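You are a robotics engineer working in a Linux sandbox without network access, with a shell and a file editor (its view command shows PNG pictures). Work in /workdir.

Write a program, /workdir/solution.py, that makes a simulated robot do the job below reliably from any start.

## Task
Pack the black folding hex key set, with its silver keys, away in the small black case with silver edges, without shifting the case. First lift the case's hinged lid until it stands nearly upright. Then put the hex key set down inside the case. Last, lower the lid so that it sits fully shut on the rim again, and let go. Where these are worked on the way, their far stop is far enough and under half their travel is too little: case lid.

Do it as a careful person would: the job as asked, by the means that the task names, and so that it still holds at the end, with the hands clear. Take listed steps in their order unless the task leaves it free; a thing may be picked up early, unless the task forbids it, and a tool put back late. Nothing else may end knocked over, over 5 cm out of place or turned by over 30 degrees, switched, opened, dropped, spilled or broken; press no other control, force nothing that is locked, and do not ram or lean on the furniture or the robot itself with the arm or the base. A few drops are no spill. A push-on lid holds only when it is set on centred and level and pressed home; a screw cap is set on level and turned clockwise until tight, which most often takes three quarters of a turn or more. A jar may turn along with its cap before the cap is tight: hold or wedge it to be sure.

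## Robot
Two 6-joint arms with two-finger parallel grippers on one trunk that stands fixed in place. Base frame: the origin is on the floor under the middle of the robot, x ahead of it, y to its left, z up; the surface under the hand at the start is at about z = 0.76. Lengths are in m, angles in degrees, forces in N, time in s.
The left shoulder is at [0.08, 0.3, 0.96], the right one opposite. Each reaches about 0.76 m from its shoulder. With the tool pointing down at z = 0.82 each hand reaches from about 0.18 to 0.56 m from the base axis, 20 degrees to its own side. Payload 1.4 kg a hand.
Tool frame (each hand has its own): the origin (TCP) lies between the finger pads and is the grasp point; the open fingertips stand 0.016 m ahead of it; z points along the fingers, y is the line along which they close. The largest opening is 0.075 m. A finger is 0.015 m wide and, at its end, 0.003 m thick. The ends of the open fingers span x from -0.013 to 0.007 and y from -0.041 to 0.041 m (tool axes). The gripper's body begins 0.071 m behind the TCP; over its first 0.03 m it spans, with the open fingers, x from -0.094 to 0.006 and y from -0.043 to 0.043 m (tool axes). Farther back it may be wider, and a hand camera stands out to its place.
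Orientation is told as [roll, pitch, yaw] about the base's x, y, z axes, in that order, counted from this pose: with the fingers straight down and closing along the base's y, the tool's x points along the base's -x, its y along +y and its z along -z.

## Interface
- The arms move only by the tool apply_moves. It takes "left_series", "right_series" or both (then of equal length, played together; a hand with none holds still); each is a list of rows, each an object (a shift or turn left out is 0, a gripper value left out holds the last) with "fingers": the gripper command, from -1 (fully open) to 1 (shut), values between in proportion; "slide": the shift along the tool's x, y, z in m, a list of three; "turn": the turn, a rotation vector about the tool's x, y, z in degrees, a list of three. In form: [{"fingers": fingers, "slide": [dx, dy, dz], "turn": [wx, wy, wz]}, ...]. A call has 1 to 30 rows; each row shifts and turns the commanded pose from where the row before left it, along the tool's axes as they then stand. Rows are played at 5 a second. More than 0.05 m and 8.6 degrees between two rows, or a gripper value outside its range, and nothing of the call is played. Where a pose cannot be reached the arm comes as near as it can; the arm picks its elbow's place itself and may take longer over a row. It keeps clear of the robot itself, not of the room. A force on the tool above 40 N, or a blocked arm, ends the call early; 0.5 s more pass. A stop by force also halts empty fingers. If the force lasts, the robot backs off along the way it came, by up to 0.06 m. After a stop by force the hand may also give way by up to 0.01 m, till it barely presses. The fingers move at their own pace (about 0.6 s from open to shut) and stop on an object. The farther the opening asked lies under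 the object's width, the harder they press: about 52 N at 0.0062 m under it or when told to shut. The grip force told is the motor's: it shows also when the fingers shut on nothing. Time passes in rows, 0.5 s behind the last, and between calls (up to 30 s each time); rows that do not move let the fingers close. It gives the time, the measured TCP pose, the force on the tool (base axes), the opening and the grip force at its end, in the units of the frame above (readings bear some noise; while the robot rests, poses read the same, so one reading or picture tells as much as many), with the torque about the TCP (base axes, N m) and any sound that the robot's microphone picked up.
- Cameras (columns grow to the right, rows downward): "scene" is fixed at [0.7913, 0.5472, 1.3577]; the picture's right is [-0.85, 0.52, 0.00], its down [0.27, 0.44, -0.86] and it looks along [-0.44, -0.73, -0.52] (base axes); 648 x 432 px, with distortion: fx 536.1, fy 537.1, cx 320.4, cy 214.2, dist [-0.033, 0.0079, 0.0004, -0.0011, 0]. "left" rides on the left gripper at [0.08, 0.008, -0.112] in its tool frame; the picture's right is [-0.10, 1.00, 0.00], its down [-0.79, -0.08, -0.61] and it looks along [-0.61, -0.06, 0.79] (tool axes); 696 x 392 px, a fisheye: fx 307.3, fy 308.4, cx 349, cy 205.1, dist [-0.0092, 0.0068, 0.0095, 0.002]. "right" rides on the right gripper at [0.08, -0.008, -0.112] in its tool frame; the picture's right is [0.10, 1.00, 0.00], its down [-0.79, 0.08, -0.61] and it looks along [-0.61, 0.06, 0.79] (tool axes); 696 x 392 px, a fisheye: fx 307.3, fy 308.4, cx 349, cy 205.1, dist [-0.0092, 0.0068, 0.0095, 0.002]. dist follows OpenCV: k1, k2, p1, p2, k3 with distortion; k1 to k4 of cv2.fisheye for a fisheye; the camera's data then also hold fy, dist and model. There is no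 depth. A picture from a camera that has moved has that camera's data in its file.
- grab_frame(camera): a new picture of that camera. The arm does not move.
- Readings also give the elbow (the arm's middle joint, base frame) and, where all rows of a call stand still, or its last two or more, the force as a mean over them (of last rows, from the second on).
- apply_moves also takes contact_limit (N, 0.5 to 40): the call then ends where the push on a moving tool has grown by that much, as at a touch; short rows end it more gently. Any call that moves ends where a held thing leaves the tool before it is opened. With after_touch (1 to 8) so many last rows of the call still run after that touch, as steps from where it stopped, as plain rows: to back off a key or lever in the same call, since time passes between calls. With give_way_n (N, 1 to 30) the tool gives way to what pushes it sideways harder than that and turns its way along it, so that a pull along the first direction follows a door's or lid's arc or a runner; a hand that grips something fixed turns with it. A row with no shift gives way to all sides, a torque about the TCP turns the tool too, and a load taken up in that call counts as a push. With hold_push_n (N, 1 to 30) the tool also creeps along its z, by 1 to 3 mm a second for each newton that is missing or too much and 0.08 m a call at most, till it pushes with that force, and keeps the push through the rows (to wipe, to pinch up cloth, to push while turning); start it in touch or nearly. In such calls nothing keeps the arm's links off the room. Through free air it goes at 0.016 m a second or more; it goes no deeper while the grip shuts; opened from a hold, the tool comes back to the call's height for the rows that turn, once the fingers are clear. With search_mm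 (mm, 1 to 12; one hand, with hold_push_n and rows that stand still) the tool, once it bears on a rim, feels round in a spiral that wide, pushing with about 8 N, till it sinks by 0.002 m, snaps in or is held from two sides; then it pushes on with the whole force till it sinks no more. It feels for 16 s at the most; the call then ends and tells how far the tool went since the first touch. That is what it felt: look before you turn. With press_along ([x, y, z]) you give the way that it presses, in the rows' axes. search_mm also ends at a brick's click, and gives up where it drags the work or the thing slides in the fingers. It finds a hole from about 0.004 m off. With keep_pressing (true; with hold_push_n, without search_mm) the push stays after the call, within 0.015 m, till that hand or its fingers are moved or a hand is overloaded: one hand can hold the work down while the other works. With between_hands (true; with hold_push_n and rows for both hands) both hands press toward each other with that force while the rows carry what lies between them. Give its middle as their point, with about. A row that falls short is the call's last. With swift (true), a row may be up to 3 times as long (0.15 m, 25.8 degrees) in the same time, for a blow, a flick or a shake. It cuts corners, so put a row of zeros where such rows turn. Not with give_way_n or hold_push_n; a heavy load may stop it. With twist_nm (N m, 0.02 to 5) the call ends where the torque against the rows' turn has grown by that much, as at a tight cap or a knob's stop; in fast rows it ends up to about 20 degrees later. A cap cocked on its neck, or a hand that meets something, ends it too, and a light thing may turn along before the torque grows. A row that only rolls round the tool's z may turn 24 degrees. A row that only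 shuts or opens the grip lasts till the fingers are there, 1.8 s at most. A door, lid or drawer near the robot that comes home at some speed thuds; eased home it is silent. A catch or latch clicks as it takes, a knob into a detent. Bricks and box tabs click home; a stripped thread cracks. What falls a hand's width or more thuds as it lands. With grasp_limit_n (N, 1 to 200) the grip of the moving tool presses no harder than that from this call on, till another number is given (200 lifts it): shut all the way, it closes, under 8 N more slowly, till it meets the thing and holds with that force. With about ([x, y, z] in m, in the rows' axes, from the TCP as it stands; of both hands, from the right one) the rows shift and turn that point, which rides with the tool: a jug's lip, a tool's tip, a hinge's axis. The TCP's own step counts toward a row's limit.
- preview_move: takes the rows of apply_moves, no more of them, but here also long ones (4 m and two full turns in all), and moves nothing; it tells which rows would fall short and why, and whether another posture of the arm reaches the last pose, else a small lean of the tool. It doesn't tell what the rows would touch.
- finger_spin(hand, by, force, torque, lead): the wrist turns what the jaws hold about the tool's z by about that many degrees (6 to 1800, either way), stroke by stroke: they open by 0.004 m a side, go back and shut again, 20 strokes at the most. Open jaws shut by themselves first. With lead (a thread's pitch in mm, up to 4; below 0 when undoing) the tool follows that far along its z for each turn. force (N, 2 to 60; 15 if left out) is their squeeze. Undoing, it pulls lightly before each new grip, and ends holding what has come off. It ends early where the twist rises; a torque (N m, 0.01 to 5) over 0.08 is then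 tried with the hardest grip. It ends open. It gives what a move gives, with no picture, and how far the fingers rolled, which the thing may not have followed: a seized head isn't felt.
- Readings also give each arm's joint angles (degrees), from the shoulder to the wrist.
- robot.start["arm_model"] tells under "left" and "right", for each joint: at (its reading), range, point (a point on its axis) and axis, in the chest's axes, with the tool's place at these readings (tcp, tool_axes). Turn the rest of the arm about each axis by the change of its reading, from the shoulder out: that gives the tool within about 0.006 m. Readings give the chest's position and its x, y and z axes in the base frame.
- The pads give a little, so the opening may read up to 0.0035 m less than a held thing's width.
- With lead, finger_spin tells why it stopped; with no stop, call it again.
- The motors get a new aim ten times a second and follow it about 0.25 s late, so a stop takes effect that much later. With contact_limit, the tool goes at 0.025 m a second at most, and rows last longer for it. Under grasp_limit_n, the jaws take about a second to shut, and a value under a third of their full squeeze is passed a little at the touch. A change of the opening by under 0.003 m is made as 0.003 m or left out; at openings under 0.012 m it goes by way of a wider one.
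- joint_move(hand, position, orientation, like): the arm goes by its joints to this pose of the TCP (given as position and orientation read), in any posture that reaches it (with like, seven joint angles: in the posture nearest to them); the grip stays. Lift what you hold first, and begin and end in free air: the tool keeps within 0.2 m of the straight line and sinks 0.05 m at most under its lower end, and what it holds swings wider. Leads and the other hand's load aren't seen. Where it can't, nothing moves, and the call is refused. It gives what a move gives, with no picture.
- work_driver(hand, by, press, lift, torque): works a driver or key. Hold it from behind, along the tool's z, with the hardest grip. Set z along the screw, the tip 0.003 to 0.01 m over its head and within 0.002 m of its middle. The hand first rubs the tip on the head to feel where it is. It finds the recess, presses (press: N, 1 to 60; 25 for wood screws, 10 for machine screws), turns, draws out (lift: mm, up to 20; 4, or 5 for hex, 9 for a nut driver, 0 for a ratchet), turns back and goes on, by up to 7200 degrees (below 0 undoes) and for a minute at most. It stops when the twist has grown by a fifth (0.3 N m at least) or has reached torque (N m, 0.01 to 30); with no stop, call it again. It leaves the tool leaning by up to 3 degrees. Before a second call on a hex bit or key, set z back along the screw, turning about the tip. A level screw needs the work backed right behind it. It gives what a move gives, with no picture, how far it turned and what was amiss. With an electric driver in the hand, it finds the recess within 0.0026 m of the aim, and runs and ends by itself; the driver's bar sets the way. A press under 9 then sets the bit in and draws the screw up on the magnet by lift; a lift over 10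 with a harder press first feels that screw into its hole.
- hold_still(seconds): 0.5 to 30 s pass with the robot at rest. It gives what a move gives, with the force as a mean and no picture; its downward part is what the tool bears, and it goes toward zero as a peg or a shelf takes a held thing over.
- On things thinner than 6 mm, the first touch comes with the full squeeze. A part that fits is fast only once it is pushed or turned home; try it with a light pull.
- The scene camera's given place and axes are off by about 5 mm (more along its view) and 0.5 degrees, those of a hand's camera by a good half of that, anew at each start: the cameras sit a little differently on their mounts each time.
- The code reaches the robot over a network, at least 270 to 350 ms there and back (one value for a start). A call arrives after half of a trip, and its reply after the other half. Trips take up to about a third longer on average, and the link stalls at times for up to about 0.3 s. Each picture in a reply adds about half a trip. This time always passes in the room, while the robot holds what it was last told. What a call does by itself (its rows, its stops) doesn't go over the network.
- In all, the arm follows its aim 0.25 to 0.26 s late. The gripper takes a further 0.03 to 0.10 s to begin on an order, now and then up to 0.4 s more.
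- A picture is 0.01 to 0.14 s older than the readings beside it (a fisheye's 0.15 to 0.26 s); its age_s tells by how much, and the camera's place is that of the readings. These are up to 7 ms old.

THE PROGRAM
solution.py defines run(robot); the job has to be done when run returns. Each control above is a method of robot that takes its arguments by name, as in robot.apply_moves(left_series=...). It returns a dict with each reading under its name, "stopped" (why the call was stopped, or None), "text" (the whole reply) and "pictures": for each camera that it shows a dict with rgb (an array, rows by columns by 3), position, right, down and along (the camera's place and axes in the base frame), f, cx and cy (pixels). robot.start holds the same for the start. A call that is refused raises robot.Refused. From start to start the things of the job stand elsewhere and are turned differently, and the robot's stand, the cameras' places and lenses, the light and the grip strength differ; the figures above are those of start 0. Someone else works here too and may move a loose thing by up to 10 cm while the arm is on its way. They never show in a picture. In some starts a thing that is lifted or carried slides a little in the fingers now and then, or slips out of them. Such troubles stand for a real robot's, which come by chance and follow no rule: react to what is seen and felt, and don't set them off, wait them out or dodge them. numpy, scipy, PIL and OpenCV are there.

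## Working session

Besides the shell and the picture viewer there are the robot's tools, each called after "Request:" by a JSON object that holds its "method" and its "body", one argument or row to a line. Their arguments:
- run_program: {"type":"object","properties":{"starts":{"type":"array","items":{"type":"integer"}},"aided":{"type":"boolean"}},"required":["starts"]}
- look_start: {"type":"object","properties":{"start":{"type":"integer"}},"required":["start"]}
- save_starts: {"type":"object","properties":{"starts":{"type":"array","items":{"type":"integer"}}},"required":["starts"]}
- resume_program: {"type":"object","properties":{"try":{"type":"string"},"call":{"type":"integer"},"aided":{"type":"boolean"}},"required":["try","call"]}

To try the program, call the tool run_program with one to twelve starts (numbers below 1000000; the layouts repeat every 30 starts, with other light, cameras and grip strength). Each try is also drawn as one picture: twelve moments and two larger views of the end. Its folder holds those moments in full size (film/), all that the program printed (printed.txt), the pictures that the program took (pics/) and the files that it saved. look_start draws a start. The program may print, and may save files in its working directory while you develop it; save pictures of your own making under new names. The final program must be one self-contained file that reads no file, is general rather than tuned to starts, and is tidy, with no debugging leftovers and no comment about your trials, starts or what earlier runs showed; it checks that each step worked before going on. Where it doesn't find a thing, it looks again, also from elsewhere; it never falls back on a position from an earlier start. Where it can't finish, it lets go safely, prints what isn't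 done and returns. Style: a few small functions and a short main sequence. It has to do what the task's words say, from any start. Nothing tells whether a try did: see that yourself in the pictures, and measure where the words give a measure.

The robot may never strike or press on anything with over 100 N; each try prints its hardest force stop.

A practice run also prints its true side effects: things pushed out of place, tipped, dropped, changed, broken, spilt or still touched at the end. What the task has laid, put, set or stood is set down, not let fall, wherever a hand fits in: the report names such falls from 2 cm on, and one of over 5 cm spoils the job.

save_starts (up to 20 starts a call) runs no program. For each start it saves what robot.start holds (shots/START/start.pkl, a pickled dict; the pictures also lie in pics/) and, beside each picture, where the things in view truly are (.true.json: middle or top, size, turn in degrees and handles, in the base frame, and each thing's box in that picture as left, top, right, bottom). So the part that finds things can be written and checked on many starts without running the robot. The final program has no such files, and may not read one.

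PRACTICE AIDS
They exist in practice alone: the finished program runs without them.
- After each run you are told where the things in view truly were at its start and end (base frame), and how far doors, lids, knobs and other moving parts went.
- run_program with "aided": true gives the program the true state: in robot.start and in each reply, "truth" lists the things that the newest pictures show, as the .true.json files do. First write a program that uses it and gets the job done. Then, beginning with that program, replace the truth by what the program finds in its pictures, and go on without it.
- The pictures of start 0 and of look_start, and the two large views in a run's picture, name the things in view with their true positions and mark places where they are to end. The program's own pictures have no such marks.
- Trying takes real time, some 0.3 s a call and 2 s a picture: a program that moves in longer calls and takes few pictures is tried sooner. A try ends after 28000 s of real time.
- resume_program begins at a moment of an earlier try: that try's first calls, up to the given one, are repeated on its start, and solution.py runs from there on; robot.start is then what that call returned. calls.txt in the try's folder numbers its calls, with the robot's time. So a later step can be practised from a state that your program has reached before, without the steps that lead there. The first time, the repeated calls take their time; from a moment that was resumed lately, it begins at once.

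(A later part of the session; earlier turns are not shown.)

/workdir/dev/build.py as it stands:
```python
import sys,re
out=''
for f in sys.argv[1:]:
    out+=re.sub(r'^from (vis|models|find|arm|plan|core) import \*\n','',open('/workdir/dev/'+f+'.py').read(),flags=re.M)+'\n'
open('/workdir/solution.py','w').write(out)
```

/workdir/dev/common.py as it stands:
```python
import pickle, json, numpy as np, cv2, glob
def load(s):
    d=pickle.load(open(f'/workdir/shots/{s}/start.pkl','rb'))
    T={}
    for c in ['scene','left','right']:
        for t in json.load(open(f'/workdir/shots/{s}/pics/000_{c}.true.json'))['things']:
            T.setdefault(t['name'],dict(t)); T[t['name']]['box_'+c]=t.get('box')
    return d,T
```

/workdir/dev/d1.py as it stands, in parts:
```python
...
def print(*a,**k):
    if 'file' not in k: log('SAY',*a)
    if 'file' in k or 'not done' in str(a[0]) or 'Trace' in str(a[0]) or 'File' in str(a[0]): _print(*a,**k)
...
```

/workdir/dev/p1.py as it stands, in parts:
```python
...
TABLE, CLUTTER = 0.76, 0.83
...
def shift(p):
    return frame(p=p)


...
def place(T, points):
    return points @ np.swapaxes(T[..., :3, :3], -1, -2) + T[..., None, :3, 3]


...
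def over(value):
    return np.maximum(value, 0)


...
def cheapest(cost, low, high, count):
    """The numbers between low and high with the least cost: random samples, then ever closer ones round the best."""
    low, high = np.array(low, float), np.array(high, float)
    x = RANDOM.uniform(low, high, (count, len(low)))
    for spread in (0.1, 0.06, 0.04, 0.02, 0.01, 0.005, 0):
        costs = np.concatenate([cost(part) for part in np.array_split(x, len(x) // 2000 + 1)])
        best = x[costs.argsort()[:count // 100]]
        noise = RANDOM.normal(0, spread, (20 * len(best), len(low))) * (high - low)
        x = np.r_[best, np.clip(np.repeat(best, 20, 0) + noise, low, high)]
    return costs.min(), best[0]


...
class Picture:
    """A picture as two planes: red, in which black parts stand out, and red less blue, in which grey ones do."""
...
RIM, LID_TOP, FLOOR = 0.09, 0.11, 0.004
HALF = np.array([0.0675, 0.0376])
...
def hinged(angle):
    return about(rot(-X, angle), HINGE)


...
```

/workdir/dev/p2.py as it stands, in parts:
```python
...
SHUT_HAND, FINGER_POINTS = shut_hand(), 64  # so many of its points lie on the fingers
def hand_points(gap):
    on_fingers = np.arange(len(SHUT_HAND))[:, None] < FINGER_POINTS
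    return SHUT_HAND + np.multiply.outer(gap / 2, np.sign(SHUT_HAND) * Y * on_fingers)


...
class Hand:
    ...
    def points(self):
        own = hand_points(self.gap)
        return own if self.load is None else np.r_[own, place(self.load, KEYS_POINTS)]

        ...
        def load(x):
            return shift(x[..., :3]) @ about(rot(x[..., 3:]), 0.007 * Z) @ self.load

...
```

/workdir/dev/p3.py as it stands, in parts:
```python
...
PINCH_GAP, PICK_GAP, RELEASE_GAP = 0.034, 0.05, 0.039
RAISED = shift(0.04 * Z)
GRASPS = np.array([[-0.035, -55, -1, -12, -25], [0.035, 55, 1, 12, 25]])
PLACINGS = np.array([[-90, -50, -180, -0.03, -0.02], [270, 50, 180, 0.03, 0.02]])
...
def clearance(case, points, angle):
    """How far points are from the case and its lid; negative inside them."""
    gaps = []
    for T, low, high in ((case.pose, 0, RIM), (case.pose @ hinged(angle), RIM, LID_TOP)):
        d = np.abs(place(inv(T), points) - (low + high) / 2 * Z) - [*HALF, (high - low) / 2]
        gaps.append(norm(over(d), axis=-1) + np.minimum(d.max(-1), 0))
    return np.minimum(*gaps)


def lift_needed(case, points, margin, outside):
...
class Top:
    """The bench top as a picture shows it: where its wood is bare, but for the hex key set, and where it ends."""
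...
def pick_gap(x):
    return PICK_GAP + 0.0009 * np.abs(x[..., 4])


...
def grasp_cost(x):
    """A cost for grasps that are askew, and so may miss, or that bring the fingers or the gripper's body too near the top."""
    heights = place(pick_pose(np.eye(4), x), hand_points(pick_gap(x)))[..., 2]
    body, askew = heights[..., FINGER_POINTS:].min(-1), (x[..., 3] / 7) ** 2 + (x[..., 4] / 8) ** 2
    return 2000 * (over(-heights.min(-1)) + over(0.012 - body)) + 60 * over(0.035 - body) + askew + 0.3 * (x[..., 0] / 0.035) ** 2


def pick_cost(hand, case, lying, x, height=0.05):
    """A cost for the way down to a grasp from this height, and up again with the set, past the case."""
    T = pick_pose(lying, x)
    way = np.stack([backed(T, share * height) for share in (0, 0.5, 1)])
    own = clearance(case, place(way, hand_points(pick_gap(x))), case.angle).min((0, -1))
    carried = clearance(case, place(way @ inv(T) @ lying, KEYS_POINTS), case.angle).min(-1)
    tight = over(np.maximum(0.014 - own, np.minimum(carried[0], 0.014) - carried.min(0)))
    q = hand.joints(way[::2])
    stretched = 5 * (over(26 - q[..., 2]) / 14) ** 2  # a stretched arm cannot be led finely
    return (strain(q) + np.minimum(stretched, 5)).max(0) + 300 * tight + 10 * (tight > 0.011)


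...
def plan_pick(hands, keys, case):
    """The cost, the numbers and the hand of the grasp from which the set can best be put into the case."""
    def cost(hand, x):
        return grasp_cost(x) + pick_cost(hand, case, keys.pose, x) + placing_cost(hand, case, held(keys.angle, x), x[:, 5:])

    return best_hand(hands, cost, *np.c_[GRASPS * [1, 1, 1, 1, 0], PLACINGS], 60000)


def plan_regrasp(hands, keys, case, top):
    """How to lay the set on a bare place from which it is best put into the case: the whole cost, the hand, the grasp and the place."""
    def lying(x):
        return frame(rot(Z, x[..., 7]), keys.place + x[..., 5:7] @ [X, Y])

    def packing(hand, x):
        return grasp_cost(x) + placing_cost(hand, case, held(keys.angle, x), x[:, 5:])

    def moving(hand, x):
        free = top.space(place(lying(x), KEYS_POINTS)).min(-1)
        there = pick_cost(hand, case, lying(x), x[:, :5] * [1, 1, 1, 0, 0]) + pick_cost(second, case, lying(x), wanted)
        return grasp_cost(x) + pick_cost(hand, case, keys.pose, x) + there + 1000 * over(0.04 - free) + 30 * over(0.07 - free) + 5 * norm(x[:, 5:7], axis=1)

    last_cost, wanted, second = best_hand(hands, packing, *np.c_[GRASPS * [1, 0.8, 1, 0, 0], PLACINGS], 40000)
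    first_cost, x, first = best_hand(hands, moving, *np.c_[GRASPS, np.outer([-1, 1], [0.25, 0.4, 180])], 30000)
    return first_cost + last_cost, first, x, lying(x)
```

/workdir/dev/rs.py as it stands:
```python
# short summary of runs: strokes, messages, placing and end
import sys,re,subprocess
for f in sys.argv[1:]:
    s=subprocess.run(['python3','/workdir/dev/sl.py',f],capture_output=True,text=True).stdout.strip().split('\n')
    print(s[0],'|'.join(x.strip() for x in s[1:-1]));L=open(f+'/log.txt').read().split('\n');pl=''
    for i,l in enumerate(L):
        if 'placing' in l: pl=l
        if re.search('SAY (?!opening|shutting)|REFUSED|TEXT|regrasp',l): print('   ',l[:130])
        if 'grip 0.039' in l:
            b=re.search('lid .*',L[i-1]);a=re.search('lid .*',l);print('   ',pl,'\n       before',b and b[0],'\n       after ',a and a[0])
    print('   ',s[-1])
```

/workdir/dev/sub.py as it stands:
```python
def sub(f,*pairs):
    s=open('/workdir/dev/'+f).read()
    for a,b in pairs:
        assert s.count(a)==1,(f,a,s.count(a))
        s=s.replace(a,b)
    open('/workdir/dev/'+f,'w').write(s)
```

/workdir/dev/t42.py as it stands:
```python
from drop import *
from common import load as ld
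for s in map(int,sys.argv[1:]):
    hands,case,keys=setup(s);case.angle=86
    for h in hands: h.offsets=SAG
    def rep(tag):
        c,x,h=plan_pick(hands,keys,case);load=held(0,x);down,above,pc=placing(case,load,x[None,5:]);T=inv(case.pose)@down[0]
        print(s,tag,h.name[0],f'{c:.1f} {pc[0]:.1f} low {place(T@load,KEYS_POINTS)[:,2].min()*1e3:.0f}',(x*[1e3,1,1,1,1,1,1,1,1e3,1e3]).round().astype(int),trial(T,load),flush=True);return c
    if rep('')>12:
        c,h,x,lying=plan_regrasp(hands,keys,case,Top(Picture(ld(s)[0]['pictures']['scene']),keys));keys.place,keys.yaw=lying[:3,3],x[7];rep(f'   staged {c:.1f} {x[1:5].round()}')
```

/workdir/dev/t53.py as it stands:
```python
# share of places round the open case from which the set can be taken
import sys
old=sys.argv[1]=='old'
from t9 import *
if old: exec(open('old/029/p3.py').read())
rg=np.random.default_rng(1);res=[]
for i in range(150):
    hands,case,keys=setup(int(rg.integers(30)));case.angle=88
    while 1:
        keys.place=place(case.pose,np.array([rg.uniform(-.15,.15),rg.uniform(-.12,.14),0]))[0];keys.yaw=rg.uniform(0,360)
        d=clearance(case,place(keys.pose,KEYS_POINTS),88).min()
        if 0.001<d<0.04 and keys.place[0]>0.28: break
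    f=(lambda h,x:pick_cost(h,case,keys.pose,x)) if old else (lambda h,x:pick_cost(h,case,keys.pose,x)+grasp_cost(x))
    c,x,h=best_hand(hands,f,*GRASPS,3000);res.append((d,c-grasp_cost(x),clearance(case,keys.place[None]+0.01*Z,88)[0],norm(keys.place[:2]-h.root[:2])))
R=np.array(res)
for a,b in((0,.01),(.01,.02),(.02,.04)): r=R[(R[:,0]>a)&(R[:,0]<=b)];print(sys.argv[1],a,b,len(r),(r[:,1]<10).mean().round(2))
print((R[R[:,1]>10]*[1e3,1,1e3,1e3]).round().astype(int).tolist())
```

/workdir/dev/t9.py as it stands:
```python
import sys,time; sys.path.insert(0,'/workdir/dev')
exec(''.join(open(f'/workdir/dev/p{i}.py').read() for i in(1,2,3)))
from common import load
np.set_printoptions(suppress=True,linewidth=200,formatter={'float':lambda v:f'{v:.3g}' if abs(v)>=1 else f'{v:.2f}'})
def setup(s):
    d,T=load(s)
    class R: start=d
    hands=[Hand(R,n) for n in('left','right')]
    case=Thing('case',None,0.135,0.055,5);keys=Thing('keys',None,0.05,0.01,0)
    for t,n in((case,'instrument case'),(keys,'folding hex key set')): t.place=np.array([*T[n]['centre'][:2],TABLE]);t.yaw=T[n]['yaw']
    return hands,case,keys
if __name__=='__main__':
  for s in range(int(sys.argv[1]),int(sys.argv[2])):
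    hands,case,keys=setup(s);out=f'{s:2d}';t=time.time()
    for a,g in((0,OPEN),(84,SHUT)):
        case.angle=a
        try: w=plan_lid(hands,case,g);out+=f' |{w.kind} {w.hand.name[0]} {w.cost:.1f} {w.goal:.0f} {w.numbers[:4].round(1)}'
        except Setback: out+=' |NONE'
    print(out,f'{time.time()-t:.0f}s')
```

```bash
cd /workdir/dev; export OMP_NUM_THREADS=1 OPENBLAS_NUM_THREADS=1; sed -i 's/and keys.place\[0\]>0.28: break/and keys.place[0]>0.28 and min(norm(keys.place[:2]-h.root[:2]) for h in hands)<0.6 and clearance(case,keys.place[None]+0.01*Z,88)[0]<0.045: break/; s/hands,case,keys=setup(int(rg.integers(30)));/hands,case,keys=setup(int(rg.choice([0,1,3,4,5,6,11,12,13,15,16,18,21,22,26,29])));/; s/range(150)/range(120)/' t53.py; python3 t53.py old > /tmp/a.txt & python3 t53.py new; wait; cat /tmp/a.txt; cat > t54.py <<'E'
from t9 import *
hands,case,keys=setup(13);case.angle=88;case.place=np.array([.572,.053,TABLE]);case.yaw=-29
t=time.time();c,x,h=plan_pick(hands,keys,case);print(c,x*[1e3,1,1,1,1,1,1,1,1e3,1e3],h.name,pick_cost(h,case,keys.pose,x),pick_cost(h,case,keys.pose,x,0.1),time.time()-t)
t=time.time();c,h,x,lying=plan_regrasp(hands,keys,case,Top(Picture(load(13)[0]['pictures']['scene']),keys));print(c,x*[1e3,1,1,1,1,1e3,1e3,1],h.name,pick_cost(h,case,keys.pose,x),pick_cost(h,case,keys.pose,x,0.1),time.time()-t)
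E
python3 t54.py
```

```text
new 0 0.01 65 0.78
new 0.01 0.02 34 0.88
new 0.02 0.04 21 1.0
[[2, 18, 21, 522], [1, 16, 19, 567], [5, 16, 23, 568], [15, 16, 33, 458], [4, 15, 32, 524], [8, 15, 43, 591], [12, 15, 28, 548], [3, 14, 16, 519], [5, 16, 22, 599], [2, 14, 17, 513], [3, 17, 23, 546], [15, 16, 33, 385], [10, 16, 30, 460], [2, 15, 31, 277], [4, 16, 38, 584], [8, 17, 42, 445], [6, 17, 25, 555], [3, 18, 20, 387]]
old 0 0.01 65 0.57
old 0.01 0.02 34 0.71
old 0.02 0.04 21 1.0
[[2, 18, 21, 288], [3, 19, 27, 477], [1, 19, 19, 567], [10, 17, 25, 528], [5, 19, 23, 568], [15, 19, 33, 458], [5, 19, 22, 418], [4, 19, 32, 641], [5, 19, 27, 348], [8, 20, 37, 600], [17, 28, 45, 263], [16, 20, 37, 510], [3, 17, 17, 592], [10, 17, 36, 522], [8, 15, 43, 591], [2, 20, 15, 544], [6, 17, 36, 539], [12, 19, 28, 548], [3, 18, 16, 519], [5, 19, 22, 268], [5, 14, 42, 559], [10, 13, 35, 513], [7, 19, 22, 493], [6, 20, 26, 280], [2, 19, 17, 513], [4, 19, 29, 545], [3, 19, 23, 546], [15, 28, 33, 385], [13, 14, 37, 571], [10, 28, 30, 460], [2, 19, 23, 490], [11, 28, 35, 352], [2, 15, 31, 277], [4, 23, 38, 584], [8, 27, 42, 445], [6, 11, 25, 555], [20, 24, 44, 593], [4, 14, 23, 504]]
24.60596163830877 [-22.5 -36.6 0.94 -7.32 0.00 4.6 11.2 8.78 -5.9 4.25] left 17.17985975857755 17.180158728734 31.528222799301147
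22.438178798871174 [12.1 -36 1 -2.2 -1.86 -206 -196 31.4] left 16.931086968646213 17.104311600229753 37.899784326553345
```

```bash
cd /workdir/dev; export OMP_NUM_THREADS=1 OPENBLAS_NUM_THREADS=1; cat > e.py <<'E'
from sub import sub
sub('p3.py',('''    gaps = []
    for T, low, high in ((case.pose, 0, RIM), (case.pose @ hinged(angle), RIM, LID_TOP)):
        d = np.abs(place(inv(T), points) - (low + high) / 2 * Z) - [*HALF, (high - low) / 2]
        gaps.append(norm(over(d), axis=-1) + np.minimum(d.max(-1), 0))
    return np.minimum(*gaps)
''','''    gaps = []
    for T, low, high in ((case.pose, 0, RIM), (case.pose @ hinged(angle), RIM, LID_TOP)):
        back = inv(T @ shift((low + high) / 2 * Z))[:3]
        d = np.abs(back[:, :3] @ points.reshape(-1, 3).T + back[:, 3:]) - np.c_[[*HALF, (high - low) / 2]]
        gaps.append(np.sqrt((over(d) ** 2).sum(0)) + np.minimum(d.max(0), 0))
    return np.minimum(*gaps).reshape(points.shape[:-1])
'''),
("GRASPS = np.array([[-0.035, -55, -1, -12, -25], [0.035, 55, 1, 12, 25]])","GRASPS = np.array([[-0.037, -55, -1, -22, -25], [0.037, 55, 1, 22, 25]])"),
("    return PICK_GAP + 0.0009 * np.abs(x[..., 4])","    return PICK_GAP + 0.0009 * np.abs(x[..., 4]) - 0.0004 * np.abs(x[..., 3])"),
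("    body, askew = heights[..., FINGER_POINTS:].min(-1), (x[..., 3] / 7) ** 2 + (x[..., 4] / 8) ** 2\n","    body, askew = heights[..., FINGER_POINTS:].min(-1), (x[..., 3] / 7) ** 2 + over(np.abs(x[..., 3]) - 12) + (x[..., 4] / 8) ** 2\n"),
('''    own = clearance(case, place(way, hand_points(pick_gap(x))), case.angle).min((0, -1))
''','''    own = clearance(case, place(way[::2], hand_points(pick_gap(x))), case.angle).min((0, -1))
'''),
("    tight = over(np.maximum(0.014 - own, np.minimum(carried[0], 0.014) - carried.min(0)))\n","    tight = over(np.maximum(0.012 - own, np.minimum(carried[0], 0.012) - carried.min(0)))\n"),
("+ 300 * tight + 10 * (tight > 0.011)","+ 500 * tight + 5000 * over(tight - 0.009)"),
("PLACINGS], 60000)","PLACINGS], 40000)"))
sub('p1.py',("np.array_split(x, len(x) // 2000 + 1)","np.array_split(x, len(x) // 300 + 1)"))
E
python3 e.py; python3 t54.py & python3 t53.py new; wait
```

```text
26.93758951815672 [37 -37.9 0.12 -18.5 0.00 7.53 -4.05 8.95 -0.50 0.75] left 4.448070265514266 4.449737536631692 5.0924072265625
20.324686214086952 [37 -36.7 0.37 -16.4 -3.22 -196 -189 15.8] left 4.47798206218811 4.4794949836112705 9.33759069442749
new 0 0.01 65 0.94
new 0.01 0.02 34 1.0
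new 0.02 0.04 21 1.0
[[2, 38, 21, 522], [1, 15, 19, 567], [3, 20, 23, 546], [3, 23, 20, 542]]
```

```bash
cd /workdir/dev; export OMP_NUM_THREADS=1 OPENBLAS_NUM_THREADS=1; python3 t42.py 28 17 4 9 0 5 > /tmp/a.txt & python3 t42.py 23 8 18 27 29 14 > /tmp/b.txt; wait; cat /tmp/a.txt /tmp/b.txt | cut -c1-130; cd ..; python3 dev/build.py p1 p2 p3 p4 d1
```

```text
28  l 58.1 39.0 low 123 [-32 -43   0  20   0  -5 -35  -5 -10  -7] flat 1.00 lean 0.00 block 0.00 out 0.00
28    staged 23.0 [-46 0.00 12 13] r 13.4 12.2 low 31 [-26  18   0   4   0 186  48  -7 -10   1] flat 1.00 lean 0.00 block 0.00 out
17  l 14.3 10.5 low 23 [-36  12   0  11   0 193  49 -32 -12   0] flat 0.83 lean 0.17 block 0.00 out 0.00
17    staged 56.8 [-29 -0.00 2 2] r 13.9 12.0 low 29 [-30  13  -1   7   0 -11  49  31  11   0] flat 0.83 lean 0.17 block 0.00 out 
4  l 12.8 10.8 low 48 [-37   3   0  -8   0 185  18 -38   1   2] flat 0.75 lean 0.25 block 0.00 out 0.00
4    staged 13.9 [28 -0.00 -11 17] r 4.7 3.9 low 11 [-37  -5  -1  -4   0  -6  50  11   8  -2] flat 0.88 lean 0.12 block 0.00 out 0
9  l 56.8 51.3 low 142 [ -7 -37   1  13   0 200 -50  10   1  -1] flat 0.75 lean 0.25 block 0.00 out 0.00
9    staged 13.3 [-37 1 1 0.00] r 11.3 10.7 low 29 [-37  20  -1  -2   0 182  48  -7  -5  -7] flat 0.92 lean 0.08 block 0.00 out 0.
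0  r 5.8 5.0 low 28 [ 35  40   0   2   0  -3 -21  14   9   4] flat 1.00 lean 0.00 block 0.00 out 0.00
5  r 4.2 3.2 low 13 [-36 -12   0   6   0 176  43 -16  -4   2] flat 1.00 lean 0.00 block 0.00 out 0.00
23  l 54.3 50.9 low 117 [ 27 -37   1 -11   0 -23 -49 -13  -5  -7] flat 0.38 lean 0.50 block 0.12 out 0.00
23    staged 32.8 [-37 0.00 -2 -2] r 33.9 31.7 low 82 [ 35  40   1   1   0 183 -50 179 -11   1] flat 0.42 lean 0.58 block 0.00 out
8  l 37.6 33.6 low 111 [-34  35  -1 -12   0  10  49 -15  10  -2] flat 0.88 lean 0.04 block 0.08 out 0.00
8    staged 36.7 [-19 -0.00 -2 1] l 35.4 34.3 low 112 [ 35 -37   1   4   0 193 -49  14  11  -1] flat 0.96 lean 0.04 block 0.00 out
18  r 12.7 12.2 low 66 [ 22  38   0   0   0 185   0  -7  -6   0] flat 1.00 lean 0.00 block 0.00 out 0.00
18    staged 9.4 [28 -1 1 -1] r 10.2 9.7 low 26 [-29  16  -1   3   0 188  46  -8  -6  -1] flat 0.96 lean 0.04 block 0.00 out 0.00
27  l 8.7 7.8 low 17 [ 36 -15   0  -3   0 174 -45 -10  12   3] flat 1.00 lean 0.00 block 0.00 out 0.00
29  r 4.6 3.5 low 12 [-31 -39   1  -4   0   6  37  13  10   3] flat 1.00 lean 0.00 block 0.00 out 0.00
14  l 12.0 10.3 low 52 [-35 -44   0  -3   0   0   8  21   5   4] flat 1.00 lean 0.00 block 0.00 out 0.00
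14    staged 7.6 [-33 0.00 -0.00 -1] l 6.6 5.4 low 16 [-34  -7   0   4   0 175  50 -24  -9   4] flat 0.83 lean 0.17 block 0.00 out
```

Request:
{"method": "run_program", "body": {
  "starts": [73,58,82,84,87,89],
  "aided": true
}}

```text
start 73: the program ran to its end; ended at 338 s after 162 calls; force stops 0; side effects: none; picture: runs/030_start73/film.png
truly, at the start (base frame, m): case lid middle [0.589, -0.03, 0.861], turned to -0.0 degrees (shut 0.0, open 88.0); folding hex key set middle [0.61, 0.122, 0.77], turned -18.0 degrees; instrument case middle [0.589, -0.03, 0.805], turned -30.0 degrees; mode switch middle [0.455, -0.351, 0.823], slid to 0.0 (shut 0.0, open 0.016); cycle key middle [0.482, -0.321, 0.82], slid to -0.0 (shut 0.0, open 0.003); close key middle [0.506, -0.298, 0.82], slid to -0.0 (shut 0.0, open 0.003); driver power switch middle [0.485, -0.38, 0.823], slid to 0.0 (shut 0.0, open 0.016); claw driver middle [0.502, -0.332, 0.788], turned -135.0 degrees; open key middle [0.529, -0.274, 0.82], slid to -0.0 (shut 0.0, open 0.003); printed wedge middle [0.312, -0.169, 0.764], turned -135.0 degrees; steel base plate middle [0.354, -0.456, 0.766], turned -135.0 degrees; wooden test cylinder middle [0.654, -0.378, 0.815], turned -135.0 degrees; thickest hex key middle [0.611, 0.114, 0.779], turned to 3.8 degrees (shut 0.0, open 180.0); thick hex key middle [0.617, 0.119, 0.781], turned to 9.0 degrees (shut 0.0, open 180.0); thin hex key middle [0.622, 0.122, 0.782], turned to 13.0 degrees (shut 0.0, open 180.0); thinnest hex key middle [0.626, 0.126, 0.782], turned to 17.0 degrees (shut 0.0, open 180.0)
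truly, at the end (base frame, m): case lid middle [0.586, -0.026, 0.861], turned to -0.0 degrees (shut 0.0, open 88.0); instrument case middle [0.586, -0.026, 0.805], turned -32.0 degrees; mode switch middle [0.455, -0.351, 0.823], slid to 0.0 (shut 0.0, open 0.016); cycle key middle [0.482, -0.321, 0.82], slid to -0.0 (shut 0.0, open 0.003); driver power switch middle [0.485, -0.38, 0.823], slid to 0.0 (shut 0.0, open 0.016); close key middle [0.506, -0.298, 0.82], slid to -0.0 (shut 0.0, open 0.003); printed wedge middle [0.312, -0.169, 0.764], turned -135.0 degrees; open key middle [0.529, -0.274, 0.82], slid to -0.0 (shut 0.0, open 0.003); steel base plate middle [0.354, -0.456, 0.766], turned -135.0 degrees; claw driver middle [0.502, -0.332, 0.788], turned -135.0 degrees; plain carton middle [0.413, -0.694, 1.02], turned -107.0 degrees
truly, parts that move: case lid turns from 0 (shut) to 88 (open) degrees: -0 at the start, -0 to 88 on the way, -0 at the end; mode switch slides from 0 (shut) to 16 (open) mm: 0 at the start, 0 to 0 on the way, 0 at the end; cycle key slides from 0 (shut) to 3 (open) mm: -0 at the start, -0 to -0 on the way, -0 at the end; close key slides from 0 (shut) to 3 (open) mm: -0 at the start, -0 to -0 on the way, -0 at the end; driver power switch slides from 0 (shut) to 16 (open) mm: 0 at the start, 0 to 0 on the way, 0 at the end; open key slides from 0 (shut) to 3 (open) mm: -0 at the start, -0 to -0 on the way, -0 at the end; thickest hex key turns from 0 (shut) to 180 (open) degrees: 3.8 at the start, -0 to 3.8 on the way, -0 at the end; thick hex key turns from 0 (shut) to 180 (open) degrees: 9 at the start, 7.3 to 9 on the way, 7.3 at the end

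start 58: the program ran to its end; ended at 427 s after 190 calls; force stops 0; side effects: none; picture: runs/030_start58/film.png
truly, at the start (base frame, m): case lid middle [0.677, 0.029, 0.861], turned to -0.0 degrees (shut 0.0, open 88.0); folding hex key set middle [0.718, 0.211, 0.77], turned -73.0 degrees; instrument case middle [0.677, 0.029, 0.805], turned 39.0 degrees; mode switch middle [0.491, -0.386, 0.823], slid to 0.0 (shut 0.0, open 0.016); cycle key middle [0.518, -0.356, 0.82], slid to -0.0 (shut 0.0, open 0.003); close key middle [0.541, -0.333, 0.82], slid to -0.0 (shut 0.0, open 0.003); printed wedge middle [0.347, -0.204, 0.764], turned -135.0 degrees; open key middle [0.564, -0.31, 0.82], slid to -0.0 (shut 0.0, open 0.003); driver power switch middle [0.52, -0.416, 0.823], slid to 0.0 (shut 0.0, open 0.016); claw driver middle [0.537, -0.368, 0.788], turned -135.0 degrees; steel base plate middle [0.39, -0.491, 0.766], turned -135.0 degrees; wooden test cylinder middle [0.689, -0.414, 0.815], turned -135.0 degrees; thickest hex key middle [0.713, 0.205, 0.779], turned to 3.8 degrees (shut 0.0, open 180.0); thick hex key middle [0.72, 0.203, 0.781], turned to 9.0 degrees (shut 0.0, open 180.0); thin hex key middle [0.726, 0.201, 0.782], turned to 13.0 degrees (shut 0.0, open 180.0); thinnest hex key middle [0.731, 0.199, 0.782], turned to 17.0 degrees (shut 0.0, open 180.0)
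truly, at the end (base frame, m): case lid middle [0.671, 0.027, 0.861], turned to -0.0 degrees (shut 0.0, open 88.0); instrument case middle [0.671, 0.028, 0.805], turned 38.0 degrees; printed wedge middle [0.347, -0.204, 0.764], turned -135.0 degrees; mode switch middle [0.491, -0.386, 0.823], slid to 0.0 (shut 0.0, open 0.016); cycle key middle [0.518, -0.356, 0.82], slid to -0.0 (shut 0.0, open 0.003); close key middle [0.541, -0.333, 0.82], slid to -0.0 (shut 0.0, open 0.003); driver power switch middle [0.52, -0.416, 0.823], slid to 0.0 (shut 0.0, open 0.016); open key middle [0.564, -0.31, 0.82], slid to -0.0 (shut 0.0, open 0.003); steel base plate middle [0.39, -0.491, 0.766], turned -135.0 degrees; claw driver middle [0.537, -0.368, 0.788], turned -135.0 degrees
truly, parts that move: case lid turns from 0 (shut) to 88 (open) degrees: -0 at the start, -0 to 87.8 on the way, -0 at the end; mode switch slides from 0 (shut) to 16 (open) mm: 0 at the start, 0 to 0 on the way, 0 at the end; cycle key slides from 0 (shut) to 3 (open) mm: -0 at the start, -0 to -0 on the way, -0 at the end; close key slides from 0 (shut) to 3 (open) mm: -0 at the start, -0 to -0 on the way, -0 at the end; open key slides from 0 (shut) to 3 (open) mm: -0 at the start, -0 to -0 on the way, -0 at the end; driver power switch slides from 0 (shut) to 16 (open) mm: 0 at the start, 0 to 0 on the way, 0 at the end; thickest hex key turns from 0 (shut) to 180 (open) degrees: 3.8 at the start, -0 to 3.8 on the way, -0 at the end; thick hex key turns from 0 (shut) to 180 (open) degrees: 9 at the start, 6.6 to 9 on the way, 6.6 at the end

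start 82: the program ran to its end; ended at 333 s after 168 calls; force stops 0; side effects: none; picture: runs/030_start82/film.png
truly, at the start (base frame, m): case lid middle [0.431, -0.157, 0.861], turned to -0.0 degrees (shut 0.0, open 88.0); folding hex key set middle [0.513, -0.045, 0.77], turned 46.0 degrees; instrument case middle [0.431, -0.157, 0.805], turned -149.0 degrees; mode switch middle [0.455, -0.351, 0.823], slid to 0.0 (shut 0.0, open 0.016); cycle key middle [0.482, -0.321, 0.82], slid to -0.0 (shut 0.0, open 0.003); close key middle [0.506, -0.298, 0.82], slid to -0.0 (shut 0.0, open 0.003); driver power switch middle [0.485, -0.38, 0.823], slid to 0.0 (shut 0.0, open 0.016); claw driver middle [0.502, -0.332, 0.788], turned -135.0 degrees; open key middle [0.529, -0.274, 0.82], slid to -0.0 (shut 0.0, open 0.003); printed wedge middle [0.312, -0.169, 0.764], turned -135.0 degrees; steel base plate middle [0.354, -0.456, 0.766], turned -135.0 degrees; wooden test cylinder middle [0.654, -0.378, 0.815], turned -135.0 degrees; thickest hex key middle [0.521, -0.048, 0.779], turned to 3.8 degrees (shut 0.0, open 180.0); thick hex key middle [0.519, -0.04, 0.781], turned to 9.0 degrees (shut 0.0, open 180.0); thin hex key middle [0.518, -0.034, 0.782], turned to 13.0 degrees (shut 0.0, open 180.0); thinnest hex key middle [0.517, -0.028, 0.782], turned to 17.0 degrees (shut 0.0, open 180.0)
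truly, at the end (base frame, m): case lid middle [0.431, -0.154, 0.861], turned to -0.0 degrees (shut 0.0, open 88.0); folding hex key set middle [0.434, -0.158, 0.775], turned 31.0 degrees; instrument case middle [0.431, -0.154, 0.805], turned -150.0 degrees; mode switch middle [0.455, -0.351, 0.823], slid to 0.0 (shut 0.0, open 0.016); cycle key middle [0.482, -0.321, 0.82], slid to -0.0 (shut 0.0, open 0.003); driver power switch middle [0.485, -0.38, 0.823], slid to 0.0 (shut 0.0, open 0.016); close key middle [0.506, -0.298, 0.82], slid to -0.0 (shut 0.0, open 0.003); printed wedge middle [0.312, -0.169, 0.764], turned -135.0 degrees; open key middle [0.529, -0.274, 0.82], slid to -0.0 (shut 0.0, open 0.003); steel base plate middle [0.354, -0.456, 0.766], turned -135.0 degrees; claw driver middle [0.502, -0.332, 0.788], turned -135.0 degrees; thickest hex key middle [0.441, -0.162, 0.782], turned to -0.0 degrees (shut 0.0, open 180.0); thick hex key middle [0.441, -0.155, 0.785], turned to 7.1 degrees (shut 0.0, open 180.0); thin hex key middle [0.441, -0.148, 0.787], turned to 12.4 degrees (shut 0.0, open 180.0); thinnest hex key middle [0.442, -0.142, 0.787], turned to 16.7 degrees (shut 0.0, open 180.0); plain carton middle [0.413, -0.694, 1.02], turned -107.0 degrees
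truly, parts that move: case lid turns from 0 (shut) to 88 (open) degrees: -0 at the start, -0 to 88 on the way, -0 at the end; mode switch slides from 0 (shut) to 16 (open) mm: 0 at the start, 0 to 0 on the way, 0 at the end; cycle key slides from 0 (shut) to 3 (open) mm: -0 at the start, -0 to -0 on the way, -0 at the end; close key slides from 0 (shut) to 3 (open) mm: -0 at the start, -0 to -0 on the way, -0 at the end; driver power switch slides from 0 (shut) to 16 (open) mm: 0 at the start, 0 to 0 on the way, 0 at the end; open key slides from 0 (shut) to 3 (open) mm: -0 at the start, -0 to -0 on the way, -0 at the end; thickest hex key turns from 0 (shut) to 180 (open) degrees: 3.8 at the start, 0 to 3.8 on the way, -0 at the end; thick hex key turns from 0 (shut) to 180 (open) degrees: 9 at the start, 7.1 to 9 on the way, 7.1 at the end

start 84: the program ran to its end; ended at 324 s after 162 calls; force stops 0; side effects: none; picture: runs/030_start84/film.png
truly, at the start (base frame, m): case lid middle [0.636, 0.032, 0.861], turned to -0.0 degrees (shut 0.0, open 88.0); folding hex key set middle [0.711, 0.146, 0.77], turned 177.0 degrees; instrument case middle [0.636, 0.032, 0.805], turned 175.0 degrees; cycle key middle [0.518, -0.356, 0.82], slid to -0.0 (shut 0.0, open 0.003); close key middle [0.541, -0.333, 0.82], slid to -0.0 (shut 0.0, open 0.003); printed wedge middle [0.347, -0.204, 0.764], turned -135.0 degrees; open key middle [0.564, -0.31, 0.82], slid to -0.0 (shut 0.0, open 0.003); driver power switch middle [0.52, -0.416, 0.823], slid to 0.0 (shut 0.0, open 0.016); claw driver middle [0.537, -0.368, 0.788], turned -135.0 degrees; steel base plate middle [0.39, -0.491, 0.766], turned -135.0 degrees; wooden test cylinder middle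 [0.689, -0.414, 0.815], turned -135.0 degrees; thinnest hex key middle [0.696, 0.138, 0.782], turned to 17.0 degrees (shut 0.0, open 180.0); thin hex key middle [0.7, 0.142, 0.782], turned to 13.0 degrees (shut 0.0, open 180.0); thick hex key middle [0.704, 0.147, 0.781], turned to 9.0 degrees (shut 0.0, open 180.0); thickest hex key middle [0.708, 0.153, 0.779], turned to 3.8 degrees (shut 0.0, open 180.0); flat mailer middle [0.474, -0.647, 0.781], turned -107.0 degrees
truly, at the end (base frame, m): case lid middle [0.637, 0.032, 0.861], turned to -0.0 degrees (shut 0.0, open 88.0); folding hex key set middle [0.638, 0.026, 0.775], turned 173.0 degrees; instrument case middle [0.636, 0.031, 0.805], turned 173.0 degrees; mode switch middle [0.491, -0.386, 0.823], slid to 0.0 (shut 0.0, open 0.016); printed wedge middle [0.347, -0.204, 0.764], turned -135.0 degrees; cycle key middle [0.518, -0.356, 0.82], slid to -0.0 (shut 0.0, open 0.003); close key middle [0.541, -0.333, 0.82], slid to -0.0 (shut 0.0, open 0.003); driver power switch middle [0.52, -0.416, 0.823], slid to 0.0 (shut 0.0, open 0.016); open key middle [0.564, -0.31, 0.82], slid to -0.0 (shut 0.0, open 0.003); steel base plate middle [0.39, -0.491, 0.766], turned -135.0 degrees; claw driver middle [0.537, -0.368, 0.788], turned -135.0 degrees
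truly, parts that move: case lid turns from 0 (shut) to 88 (open) degrees: -0 at the start, -0 to 88 on the way, -0 at the end; cycle key slides from 0 (shut) to 3 (open) mm: -0 at the start, -0 to -0 on the way, -0 at the end; close key slides from 0 (shut) to 3 (open) mm: -0 at the start, -0 to -0 on the way, -0 at the end; open key slides from 0 (shut) to 3 (open) mm: -0 at the start, -0 to -0 on the way, -0 at the end; driver power switch slides from 0 (shut) to 16 (open) mm: 0 at the start, 0 to 0 on the way, 0 at the end; thinnest hex key turns from 0 (shut) to 180 (open) degrees: 17 at the start, 16.6 to 17 on the way, 16.6 at the end; thin hex key turns from 0 (shut) to 180 (open) degrees: 13 at the start, 12.3 to 13 on the way, 12.3 at the end; thick hex key turns from 0 (shut) to 180 (open) degrees: 9 at the start, 6.4 to 9 on the way, 6.4 at the end

start 87: the program ran to its end; ended at 350 s after 168 calls; force stops 0; side effects: none; picture: runs/030_start87/film.png
truly, at the start (base frame, m): case lid middle [0.606, -0.075, 0.861], turned to -0.0 degrees (shut 0.0, open 88.0); folding hex key set middle [0.443, -0.013, 0.77], turned 59.0 degrees; instrument case middle [0.605, -0.075, 0.805], turned 136.0 degrees; mode switch middle [0.455, -0.351, 0.823], slid to 0.0 (shut 0.0, open 0.016); cycle key middle [0.482, -0.321, 0.82], slid to -0.0 (shut 0.0, open 0.003); close key middle [0.506, -0.298, 0.82], slid to -0.0 (shut 0.0, open 0.003); driver power switch middle [0.485, -0.38, 0.823], slid to 0.0 (shut 0.0, open 0.016); claw driver middle [0.502, -0.332, 0.788], turned -135.0 degrees; open key middle [0.529, -0.274, 0.82], slid to -0.0 (shut 0.0, open 0.003); steel base plate middle [0.354, -0.456, 0.766], turned -135.0 degrees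; printed wedge middle [0.312, -0.169, 0.764], turned -135.0 degrees; wooden test cylinder middle [0.654, -0.378, 0.815], turned -135.0 degrees; thickest hex key middle [0.451, -0.013, 0.779], turned to 3.8 degrees (shut 0.0, open 180.0); thinnest hex key middle [0.443, 0.004, 0.782], turned to 17.0 degrees (shut 0.0, open 180.0); thick hex key middle [0.447, -0.007, 0.781], turned to 9.0 degrees (shut 0.0, open 180.0); thin hex key middle [0.445, -0.001, 0.782], turned to 13.0 degrees (shut 0.0, open 180.0)
truly, at the end (base frame, m): case lid middle [0.601, -0.076, 0.861], turned to -0.0 degrees (shut 0.0, open 88.0); folding hex key set middle [0.59, -0.082, 0.78], turned -51.0 degrees; instrument case middle [0.601, -0.076, 0.805], turned 135.0 degrees; mode switch middle [0.455, -0.351, 0.823], slid to 0.0 (shut 0.0, open 0.016); cycle key middle [0.482, -0.321, 0.82], slid to -0.0 (shut 0.0, open 0.003); driver power switch middle [0.485, -0.38, 0.823], slid to 0.0 (shut 0.0, open 0.016); close key middle [0.506, -0.298, 0.82], slid to -0.0 (shut 0.0, open 0.003); printed wedge middle [0.312, -0.169, 0.764], turned -135.0 degrees; open key middle [0.529, -0.274, 0.82], slid to -0.0 (shut 0.0, open 0.003); steel base plate middle [0.354, -0.456, 0.766], turned -135.0 degrees; claw driver middle [0.502, -0.332, 0.788], turned -135.0 degrees; plain carton middle [0.413, -0.694, 1.02], turned -107.0 degrees
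truly, parts that move: case lid turns from 0 (shut) to 88 (open) degrees: -0 at the start, -0 to 86.8 on the way, -0 at the end; mode switch slides from 0 (shut) to 16 (open) mm: 0 at the start, 0 to 0 on the way, 0 at the end; cycle key slides from 0 (shut) to 3 (open) mm: -0 at the start, -0 to -0 on the way, -0 at the end; close key slides from 0 (shut) to 3 (open) mm: -0 at the start, -0 to -0 on the way, -0 at the end; driver power switch slides from 0 (shut) to 16 (open) mm: 0 at the start, 0 to 0 on the way, 0 at the end; open key slides from 0 (shut) to 3 (open) mm: -0 at the start, -0 to -0 on the way, -0 at the end; thickest hex key turns from 0 (shut) to 180 (open) degrees: 3.8 at the start, 1 to 3.8 on the way, 1 at the end; thinnest hex key turns from 0 (shut) to 180 (open) degrees: 17 at the start, 14.5 to 17 on the way, 14.5 at the end

start 89: the program ran to its end; ended at 470 s after 205 calls; force stops 0; side effects: none; picture: runs/030_start89/film.png
truly, at the start (base frame, m): case lid middle [0.37, -0.176, 0.861], turned to -0.0 degrees (shut 0.0, open 88.0); folding hex key set middle [0.436, 0.012, 0.77], turned 6.0 degrees; instrument case middle [0.37, -0.176, 0.805], turned 53.0 degrees; mode switch middle [0.42, -0.315, 0.823], slid to 0.0 (shut 0.0, open 0.016); cycle key middle [0.447, -0.286, 0.82], slid to -0.0 (shut 0.0, open 0.003); driver power switch middle [0.45, -0.345, 0.823], slid to 0.0 (shut 0.0, open 0.016); close key middle [0.47, -0.262, 0.82], slid to -0.0 (shut 0.0, open 0.003); claw driver middle [0.467, -0.297, 0.788], turned -135.0 degrees; open key middle [0.494, -0.239, 0.82], slid to -0.0 (shut 0.0, open 0.003); steel base plate middle [0.319, -0.421, 0.766], turned -135.0 degrees; wooden test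 cylinder middle [0.619, -0.343, 0.815], turned -135.0 degrees; printed wedge middle [0.276, -0.134, 0.764], turned -135.0 degrees; socket middle [0.528, 0.061, 0.774], turned -135.0 degrees; driver mains cord middle [0.667, -0.416, 0.917]; flat mailer middle [0.403, -0.576, 0.781], turned -107.0 degrees; thinnest hex key middle [0.45, 0.022, 0.782], turned to 17.0 degrees (shut 0.0, open 180.0)
truly, at the end (base frame, m): case lid middle [0.37, -0.178, 0.861], turned to -0.0 degrees (shut 0.0, open 88.0); instrument case middle [0.37, -0.178, 0.805], turned 52.0 degrees; mode switch middle [0.42, -0.315, 0.823], slid to 0.0 (shut 0.0, open 0.016); cycle key middle [0.447, -0.286, 0.82], slid to -0.0 (shut 0.0, open 0.003); driver power switch middle [0.45, -0.345, 0.823], slid to 0.0 (shut 0.0, open 0.016); close key middle [0.47, -0.262, 0.82], slid to -0.0 (shut 0.0, open 0.003); open key middle [0.494, -0.239, 0.82], slid to -0.0 (shut 0.0, open 0.003); steel base plate middle [0.319, -0.421, 0.766], turned -135.0 degrees; claw driver middle [0.467, -0.297, 0.788], turned -135.0 degrees; printed wedge middle [0.276, -0.134, 0.764], turned -135.0 degrees; plain carton middle [0.378, -0.658, 1.02], turned -107.0 degrees; supply carton middle [0.388, -0.654, 0.894], turned -107.0 degrees; flat mailer middle [0.403, -0.576, 0.781], turned -107.0 degrees; wooden test cylinder middle [0.619, -0.343, 0.815], turned -135.0 degrees; driver mains cord middle [0.667, -0.416, 0.917]; socket middle [0.528, 0.061, 0.774], turned -135.0 degrees
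truly, parts that move: case lid turns from 0 (shut) to 88 (open) degrees: -0 at the start, -0 to 88 on the way, -0 at the end; mode switch slides from 0 (shut) to 16 (open) mm: 0 at the start, 0 to 0 on the way, 0 at the end; cycle key slides from 0 (shut) to 3 (open) mm: -0 at the start, -0 to -0 on the way, -0 at the end; driver power switch slides from 0 (shut) to 16 (open) mm: 0 at the start, 0 to 0 on the way, 0 at the end; close key slides from 0 (shut) to 3 (open) mm: -0 at the start, -0 to -0 on the way, -0 at the end; open key slides from 0 (shut) to 3 (open) mm: -0 at the start, -0 to -0 on the way, -0 at the end; thinnest hex key turns from 0 (shut) to 180 (open) degrees: 17 at the start, 16.8 to 17 on the way, 16.8 at the end; thickest hex key turns from 0 (shut) to 180 (open) degrees: 3.8 at the start, -0 to 3.8 on the way, -0 at the end
```

```bash
cd /workdir; python3 dev/rs.py runs/030_* | grep -v "REFUSED" | cut -c1-200; grep -h "grip 0 {} -> 0.03" -B1 runs/030_*/log.txt | sed 's/lid .* hex//' | cut -c1-100
```

```text
== runs/030_start58 5 draw l p-59 s0.2 g86 -0->55 d[-5.  2.] y-1 z0 [the held thing left the tool]|35 lift r p8 s0.1 g86 55->87 d[0. 0.] y0 z0|151 push l p38 s-0.0 g-3 88->-0 d[-0.  1.] y0 z0
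    [61] regrasp 19.0 left [-31.6 -46.0 0.5 11.7 12.4 -205.5 -295.7 -51.8]
    [140] placing [3.6 -46.8 6.0 -14.9 -3.7] low 21 mid [-14.9 -3.7 61.8] 
       before lid 87 case [-5.1 1.6 0.0] y-1 hex [-14.0 -1.7 61.0] y3 t48 
       after  lid 88 case [-5.1 1.6 0.0] y-1 hex [-8.4 -1.0 15.0] y7 t0
    [190] end lid -0 case [-5.3 3.0 0.0] y-1 hex [-9.0 -1.8 15.0] y7 t0
== runs/030_start73 5 pinch r p51 s0.0 g47 -0->23 d[-0.  1.] y0 z0 [the held thing left the tool]|27 lift r p9 s0.2 g86 23->87 d[0. 0.] y0 z0|120 push l p29 s0.2 g-3 88->-0 d[-2. -1.] y-1 z0
    [108] placing [3.1 -8.6 6.4 -7.6 3.2] low 55 mid [-7.6 3.2 73.2] 
       before lid 88 case [-0.5 0.9 0.0] y0 hex [-10.6 4.3 73.0] y4 t13 
       after  lid 88 case [0.4 1.4 0.0] y1 hex [-9.7 7.2 16.0] y-5 t1
    [162] end lid -0 case [-4.6 2.0 0.0] y-2 hex [-10.1 6.7 15.0] y-4 t0
== runs/030_start82 5 pinch l p50 s0.0 g47 -0->46 d[-1. -0.] y-1 z0 [the arm fell short]|36 lift l p12 s0.1 g86 46->87 d[0. 0.] y0 z0|129 push r p50 s0.1 g-3 88->-0 d[-0. -1.] y0 z1
    [36] TEXT ['left hand out of reach, approached as far as the arm can: row 1 (row 1: the arm would meet the other arm; short by 0.0
    [118] placing [181.2 -8.7 -7.6 -0.2 1.1] low 46 mid [-0.2 1.1 63.9] 
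       before lid 87 case [-1.4 -0.3 0.0] y-1 hex [-1.6 3.2 56.0] y179 t4 
       after  lid 88 case [-1.9 -1.2 0.0] y-2 hex [-0.7 5.0 15.0] y-178 t0
    [168] end lid -0 case [-1.5 -2.6 0.0] y-1 hex [-0.6 5.0 15.0] y-179 t0
== runs/030_start84 5 hook l p17 s0.0 g47 -0->47 d[-0.  2.] y-2 z0|35 lift l p11 s0.1 g86 47->88 d[0. 0.] y0 z0|122 push r p32 s0.0 g-3 88->-0 d[0. 0.] y0 z0
    [112] placing [5.1 -12.9 23.4 -1.6 2.1] low 41 mid [-1.6 2.1 65.4] 
       before lid 88 case [-0.2 2.0 0.0] y-2 hex [0.9 1.1 64.0] y6 t24 
       after  lid 87 case [-0.1 1.0 0.0] y-2 hex [-2.6 4.7 15.0] y0 t0
    [162] end lid -0 case [-0.1 1.0 0.0] y-2 hex [-2.6 4.7 15.0] y0 t0
== runs/030_start87 9 draw r p-52 s0.3 g86 -0->71 d[2. 4.] y-1 z0 [the held thing left the tool]|42 lift l p3 s-0.1 g86 71->86 d[0. 0.] y0 z0|125 push r p49 s-0.0 g-3 87->-0 d[0. 0.] y0 z0
    [116] placing [172.3 -48.0 -7.0 10.6 0.2] low 13 mid [10.6 0.2 54.6] 
       before lid 87 case [2.2 3.5 0.0] y-1 hex [11.3 -1.4 57.0] y171 t47 
       after  lid 87 case [2.2 3.5 0.0] y-1 hex [3.5 12.0 20.0] y174 t90
    [168] end lid -0 case [2.2 3.5 0.0] y-1 hex [3.5 12.0 20.0] y174 t90
== runs/030_start89 5 pinch r p-22 s0.0 g47 -0->46 d[-2. -1.] y-1 z0|35 lift r p14 s0.1 g86 46->88 d[-1.  1.] y0 z0|122 push l p44 s-0.0 g-3 88->88 d[0. 0.] y0 z0 [the case was not clearly seen from c
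    [113] placing [7.4 35.0 12.3 2.2 3.5] low 15 mid [2.2 3.5 51.9] 
       before lid 88 case [-2.2 -0.4 0.0] y-1 hex [0.5 4.2 52.0] y8 t37 
       after  lid 88 case [-1.6 -1.2 0.0] y-1 hex [-14.2 11.7 15.0] y7 t0
    [205] end lid -0 case [-1.6 -1.2 0.0] y-1 hex [-14.2 11.7 15.0] y7 t0
[79]   move [0.9 0.6 0.0] 56.8 [14.0 -0.3 -2.6]  [149.5 116.7 10.0] y-111 t0
[80] l grip 0 {} -> 0.0305  [154.5 116.6 13.0] y-99 t9
--
[108]   move [-0.3 0.4 -0.8] 48.7 [-6.6 -2.7 0.5]  [-186.5 16.3 10.0] y-90 t0
[109] r grip 0 {} -> 0.0308  [-187.9 16.1 11.0] y-90 t1
--
[76]   move [-2.1 1.3 -1.6] 47.9 [8.8 -3.4 -1.3]  [-57.3 141.3 10.0] y12 t0
[77] l grip 0 {} -> 0.0304  [-58.3 143.0 11.0] y12 t2
--
[84]   move [1.3 1.9 2.2] 47.0 [2.5 2.7 -2.3]  [-125.6 -55.6 10.0] y-164 t0
[85] r grip 0 {} -> 0.0319  [-125.6 -55.6 10.0] y-165 t0
--
[78]   move [-0.2 1.4 -0.2] 48.1 [-9.7 1.8 1.1]  [-60.3 -124.3 10.0] y4 t0
[79] l grip 0 {} -> 0.0308  [-61.4 -123.4 11.0] y4 t1
--
[85]   move [0.8 -0.1 0.5] 49.0 [3.0 -1.5 0.9]  [156.3 67.2 10.0] y-76 t0
[86] l grip 0 {} -> 0.0305  [155.6 67.9 11.0] y-77 t0
--
[83]   move [0.5 0.7 0.5] 47.9 [2.2 3.9 -0.4]  [191.0 64.2 10.0] y-46 t0
[84] r grip 0 {} -> 0.0304  [191.6 63.4 11.0] y-47 t4
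```

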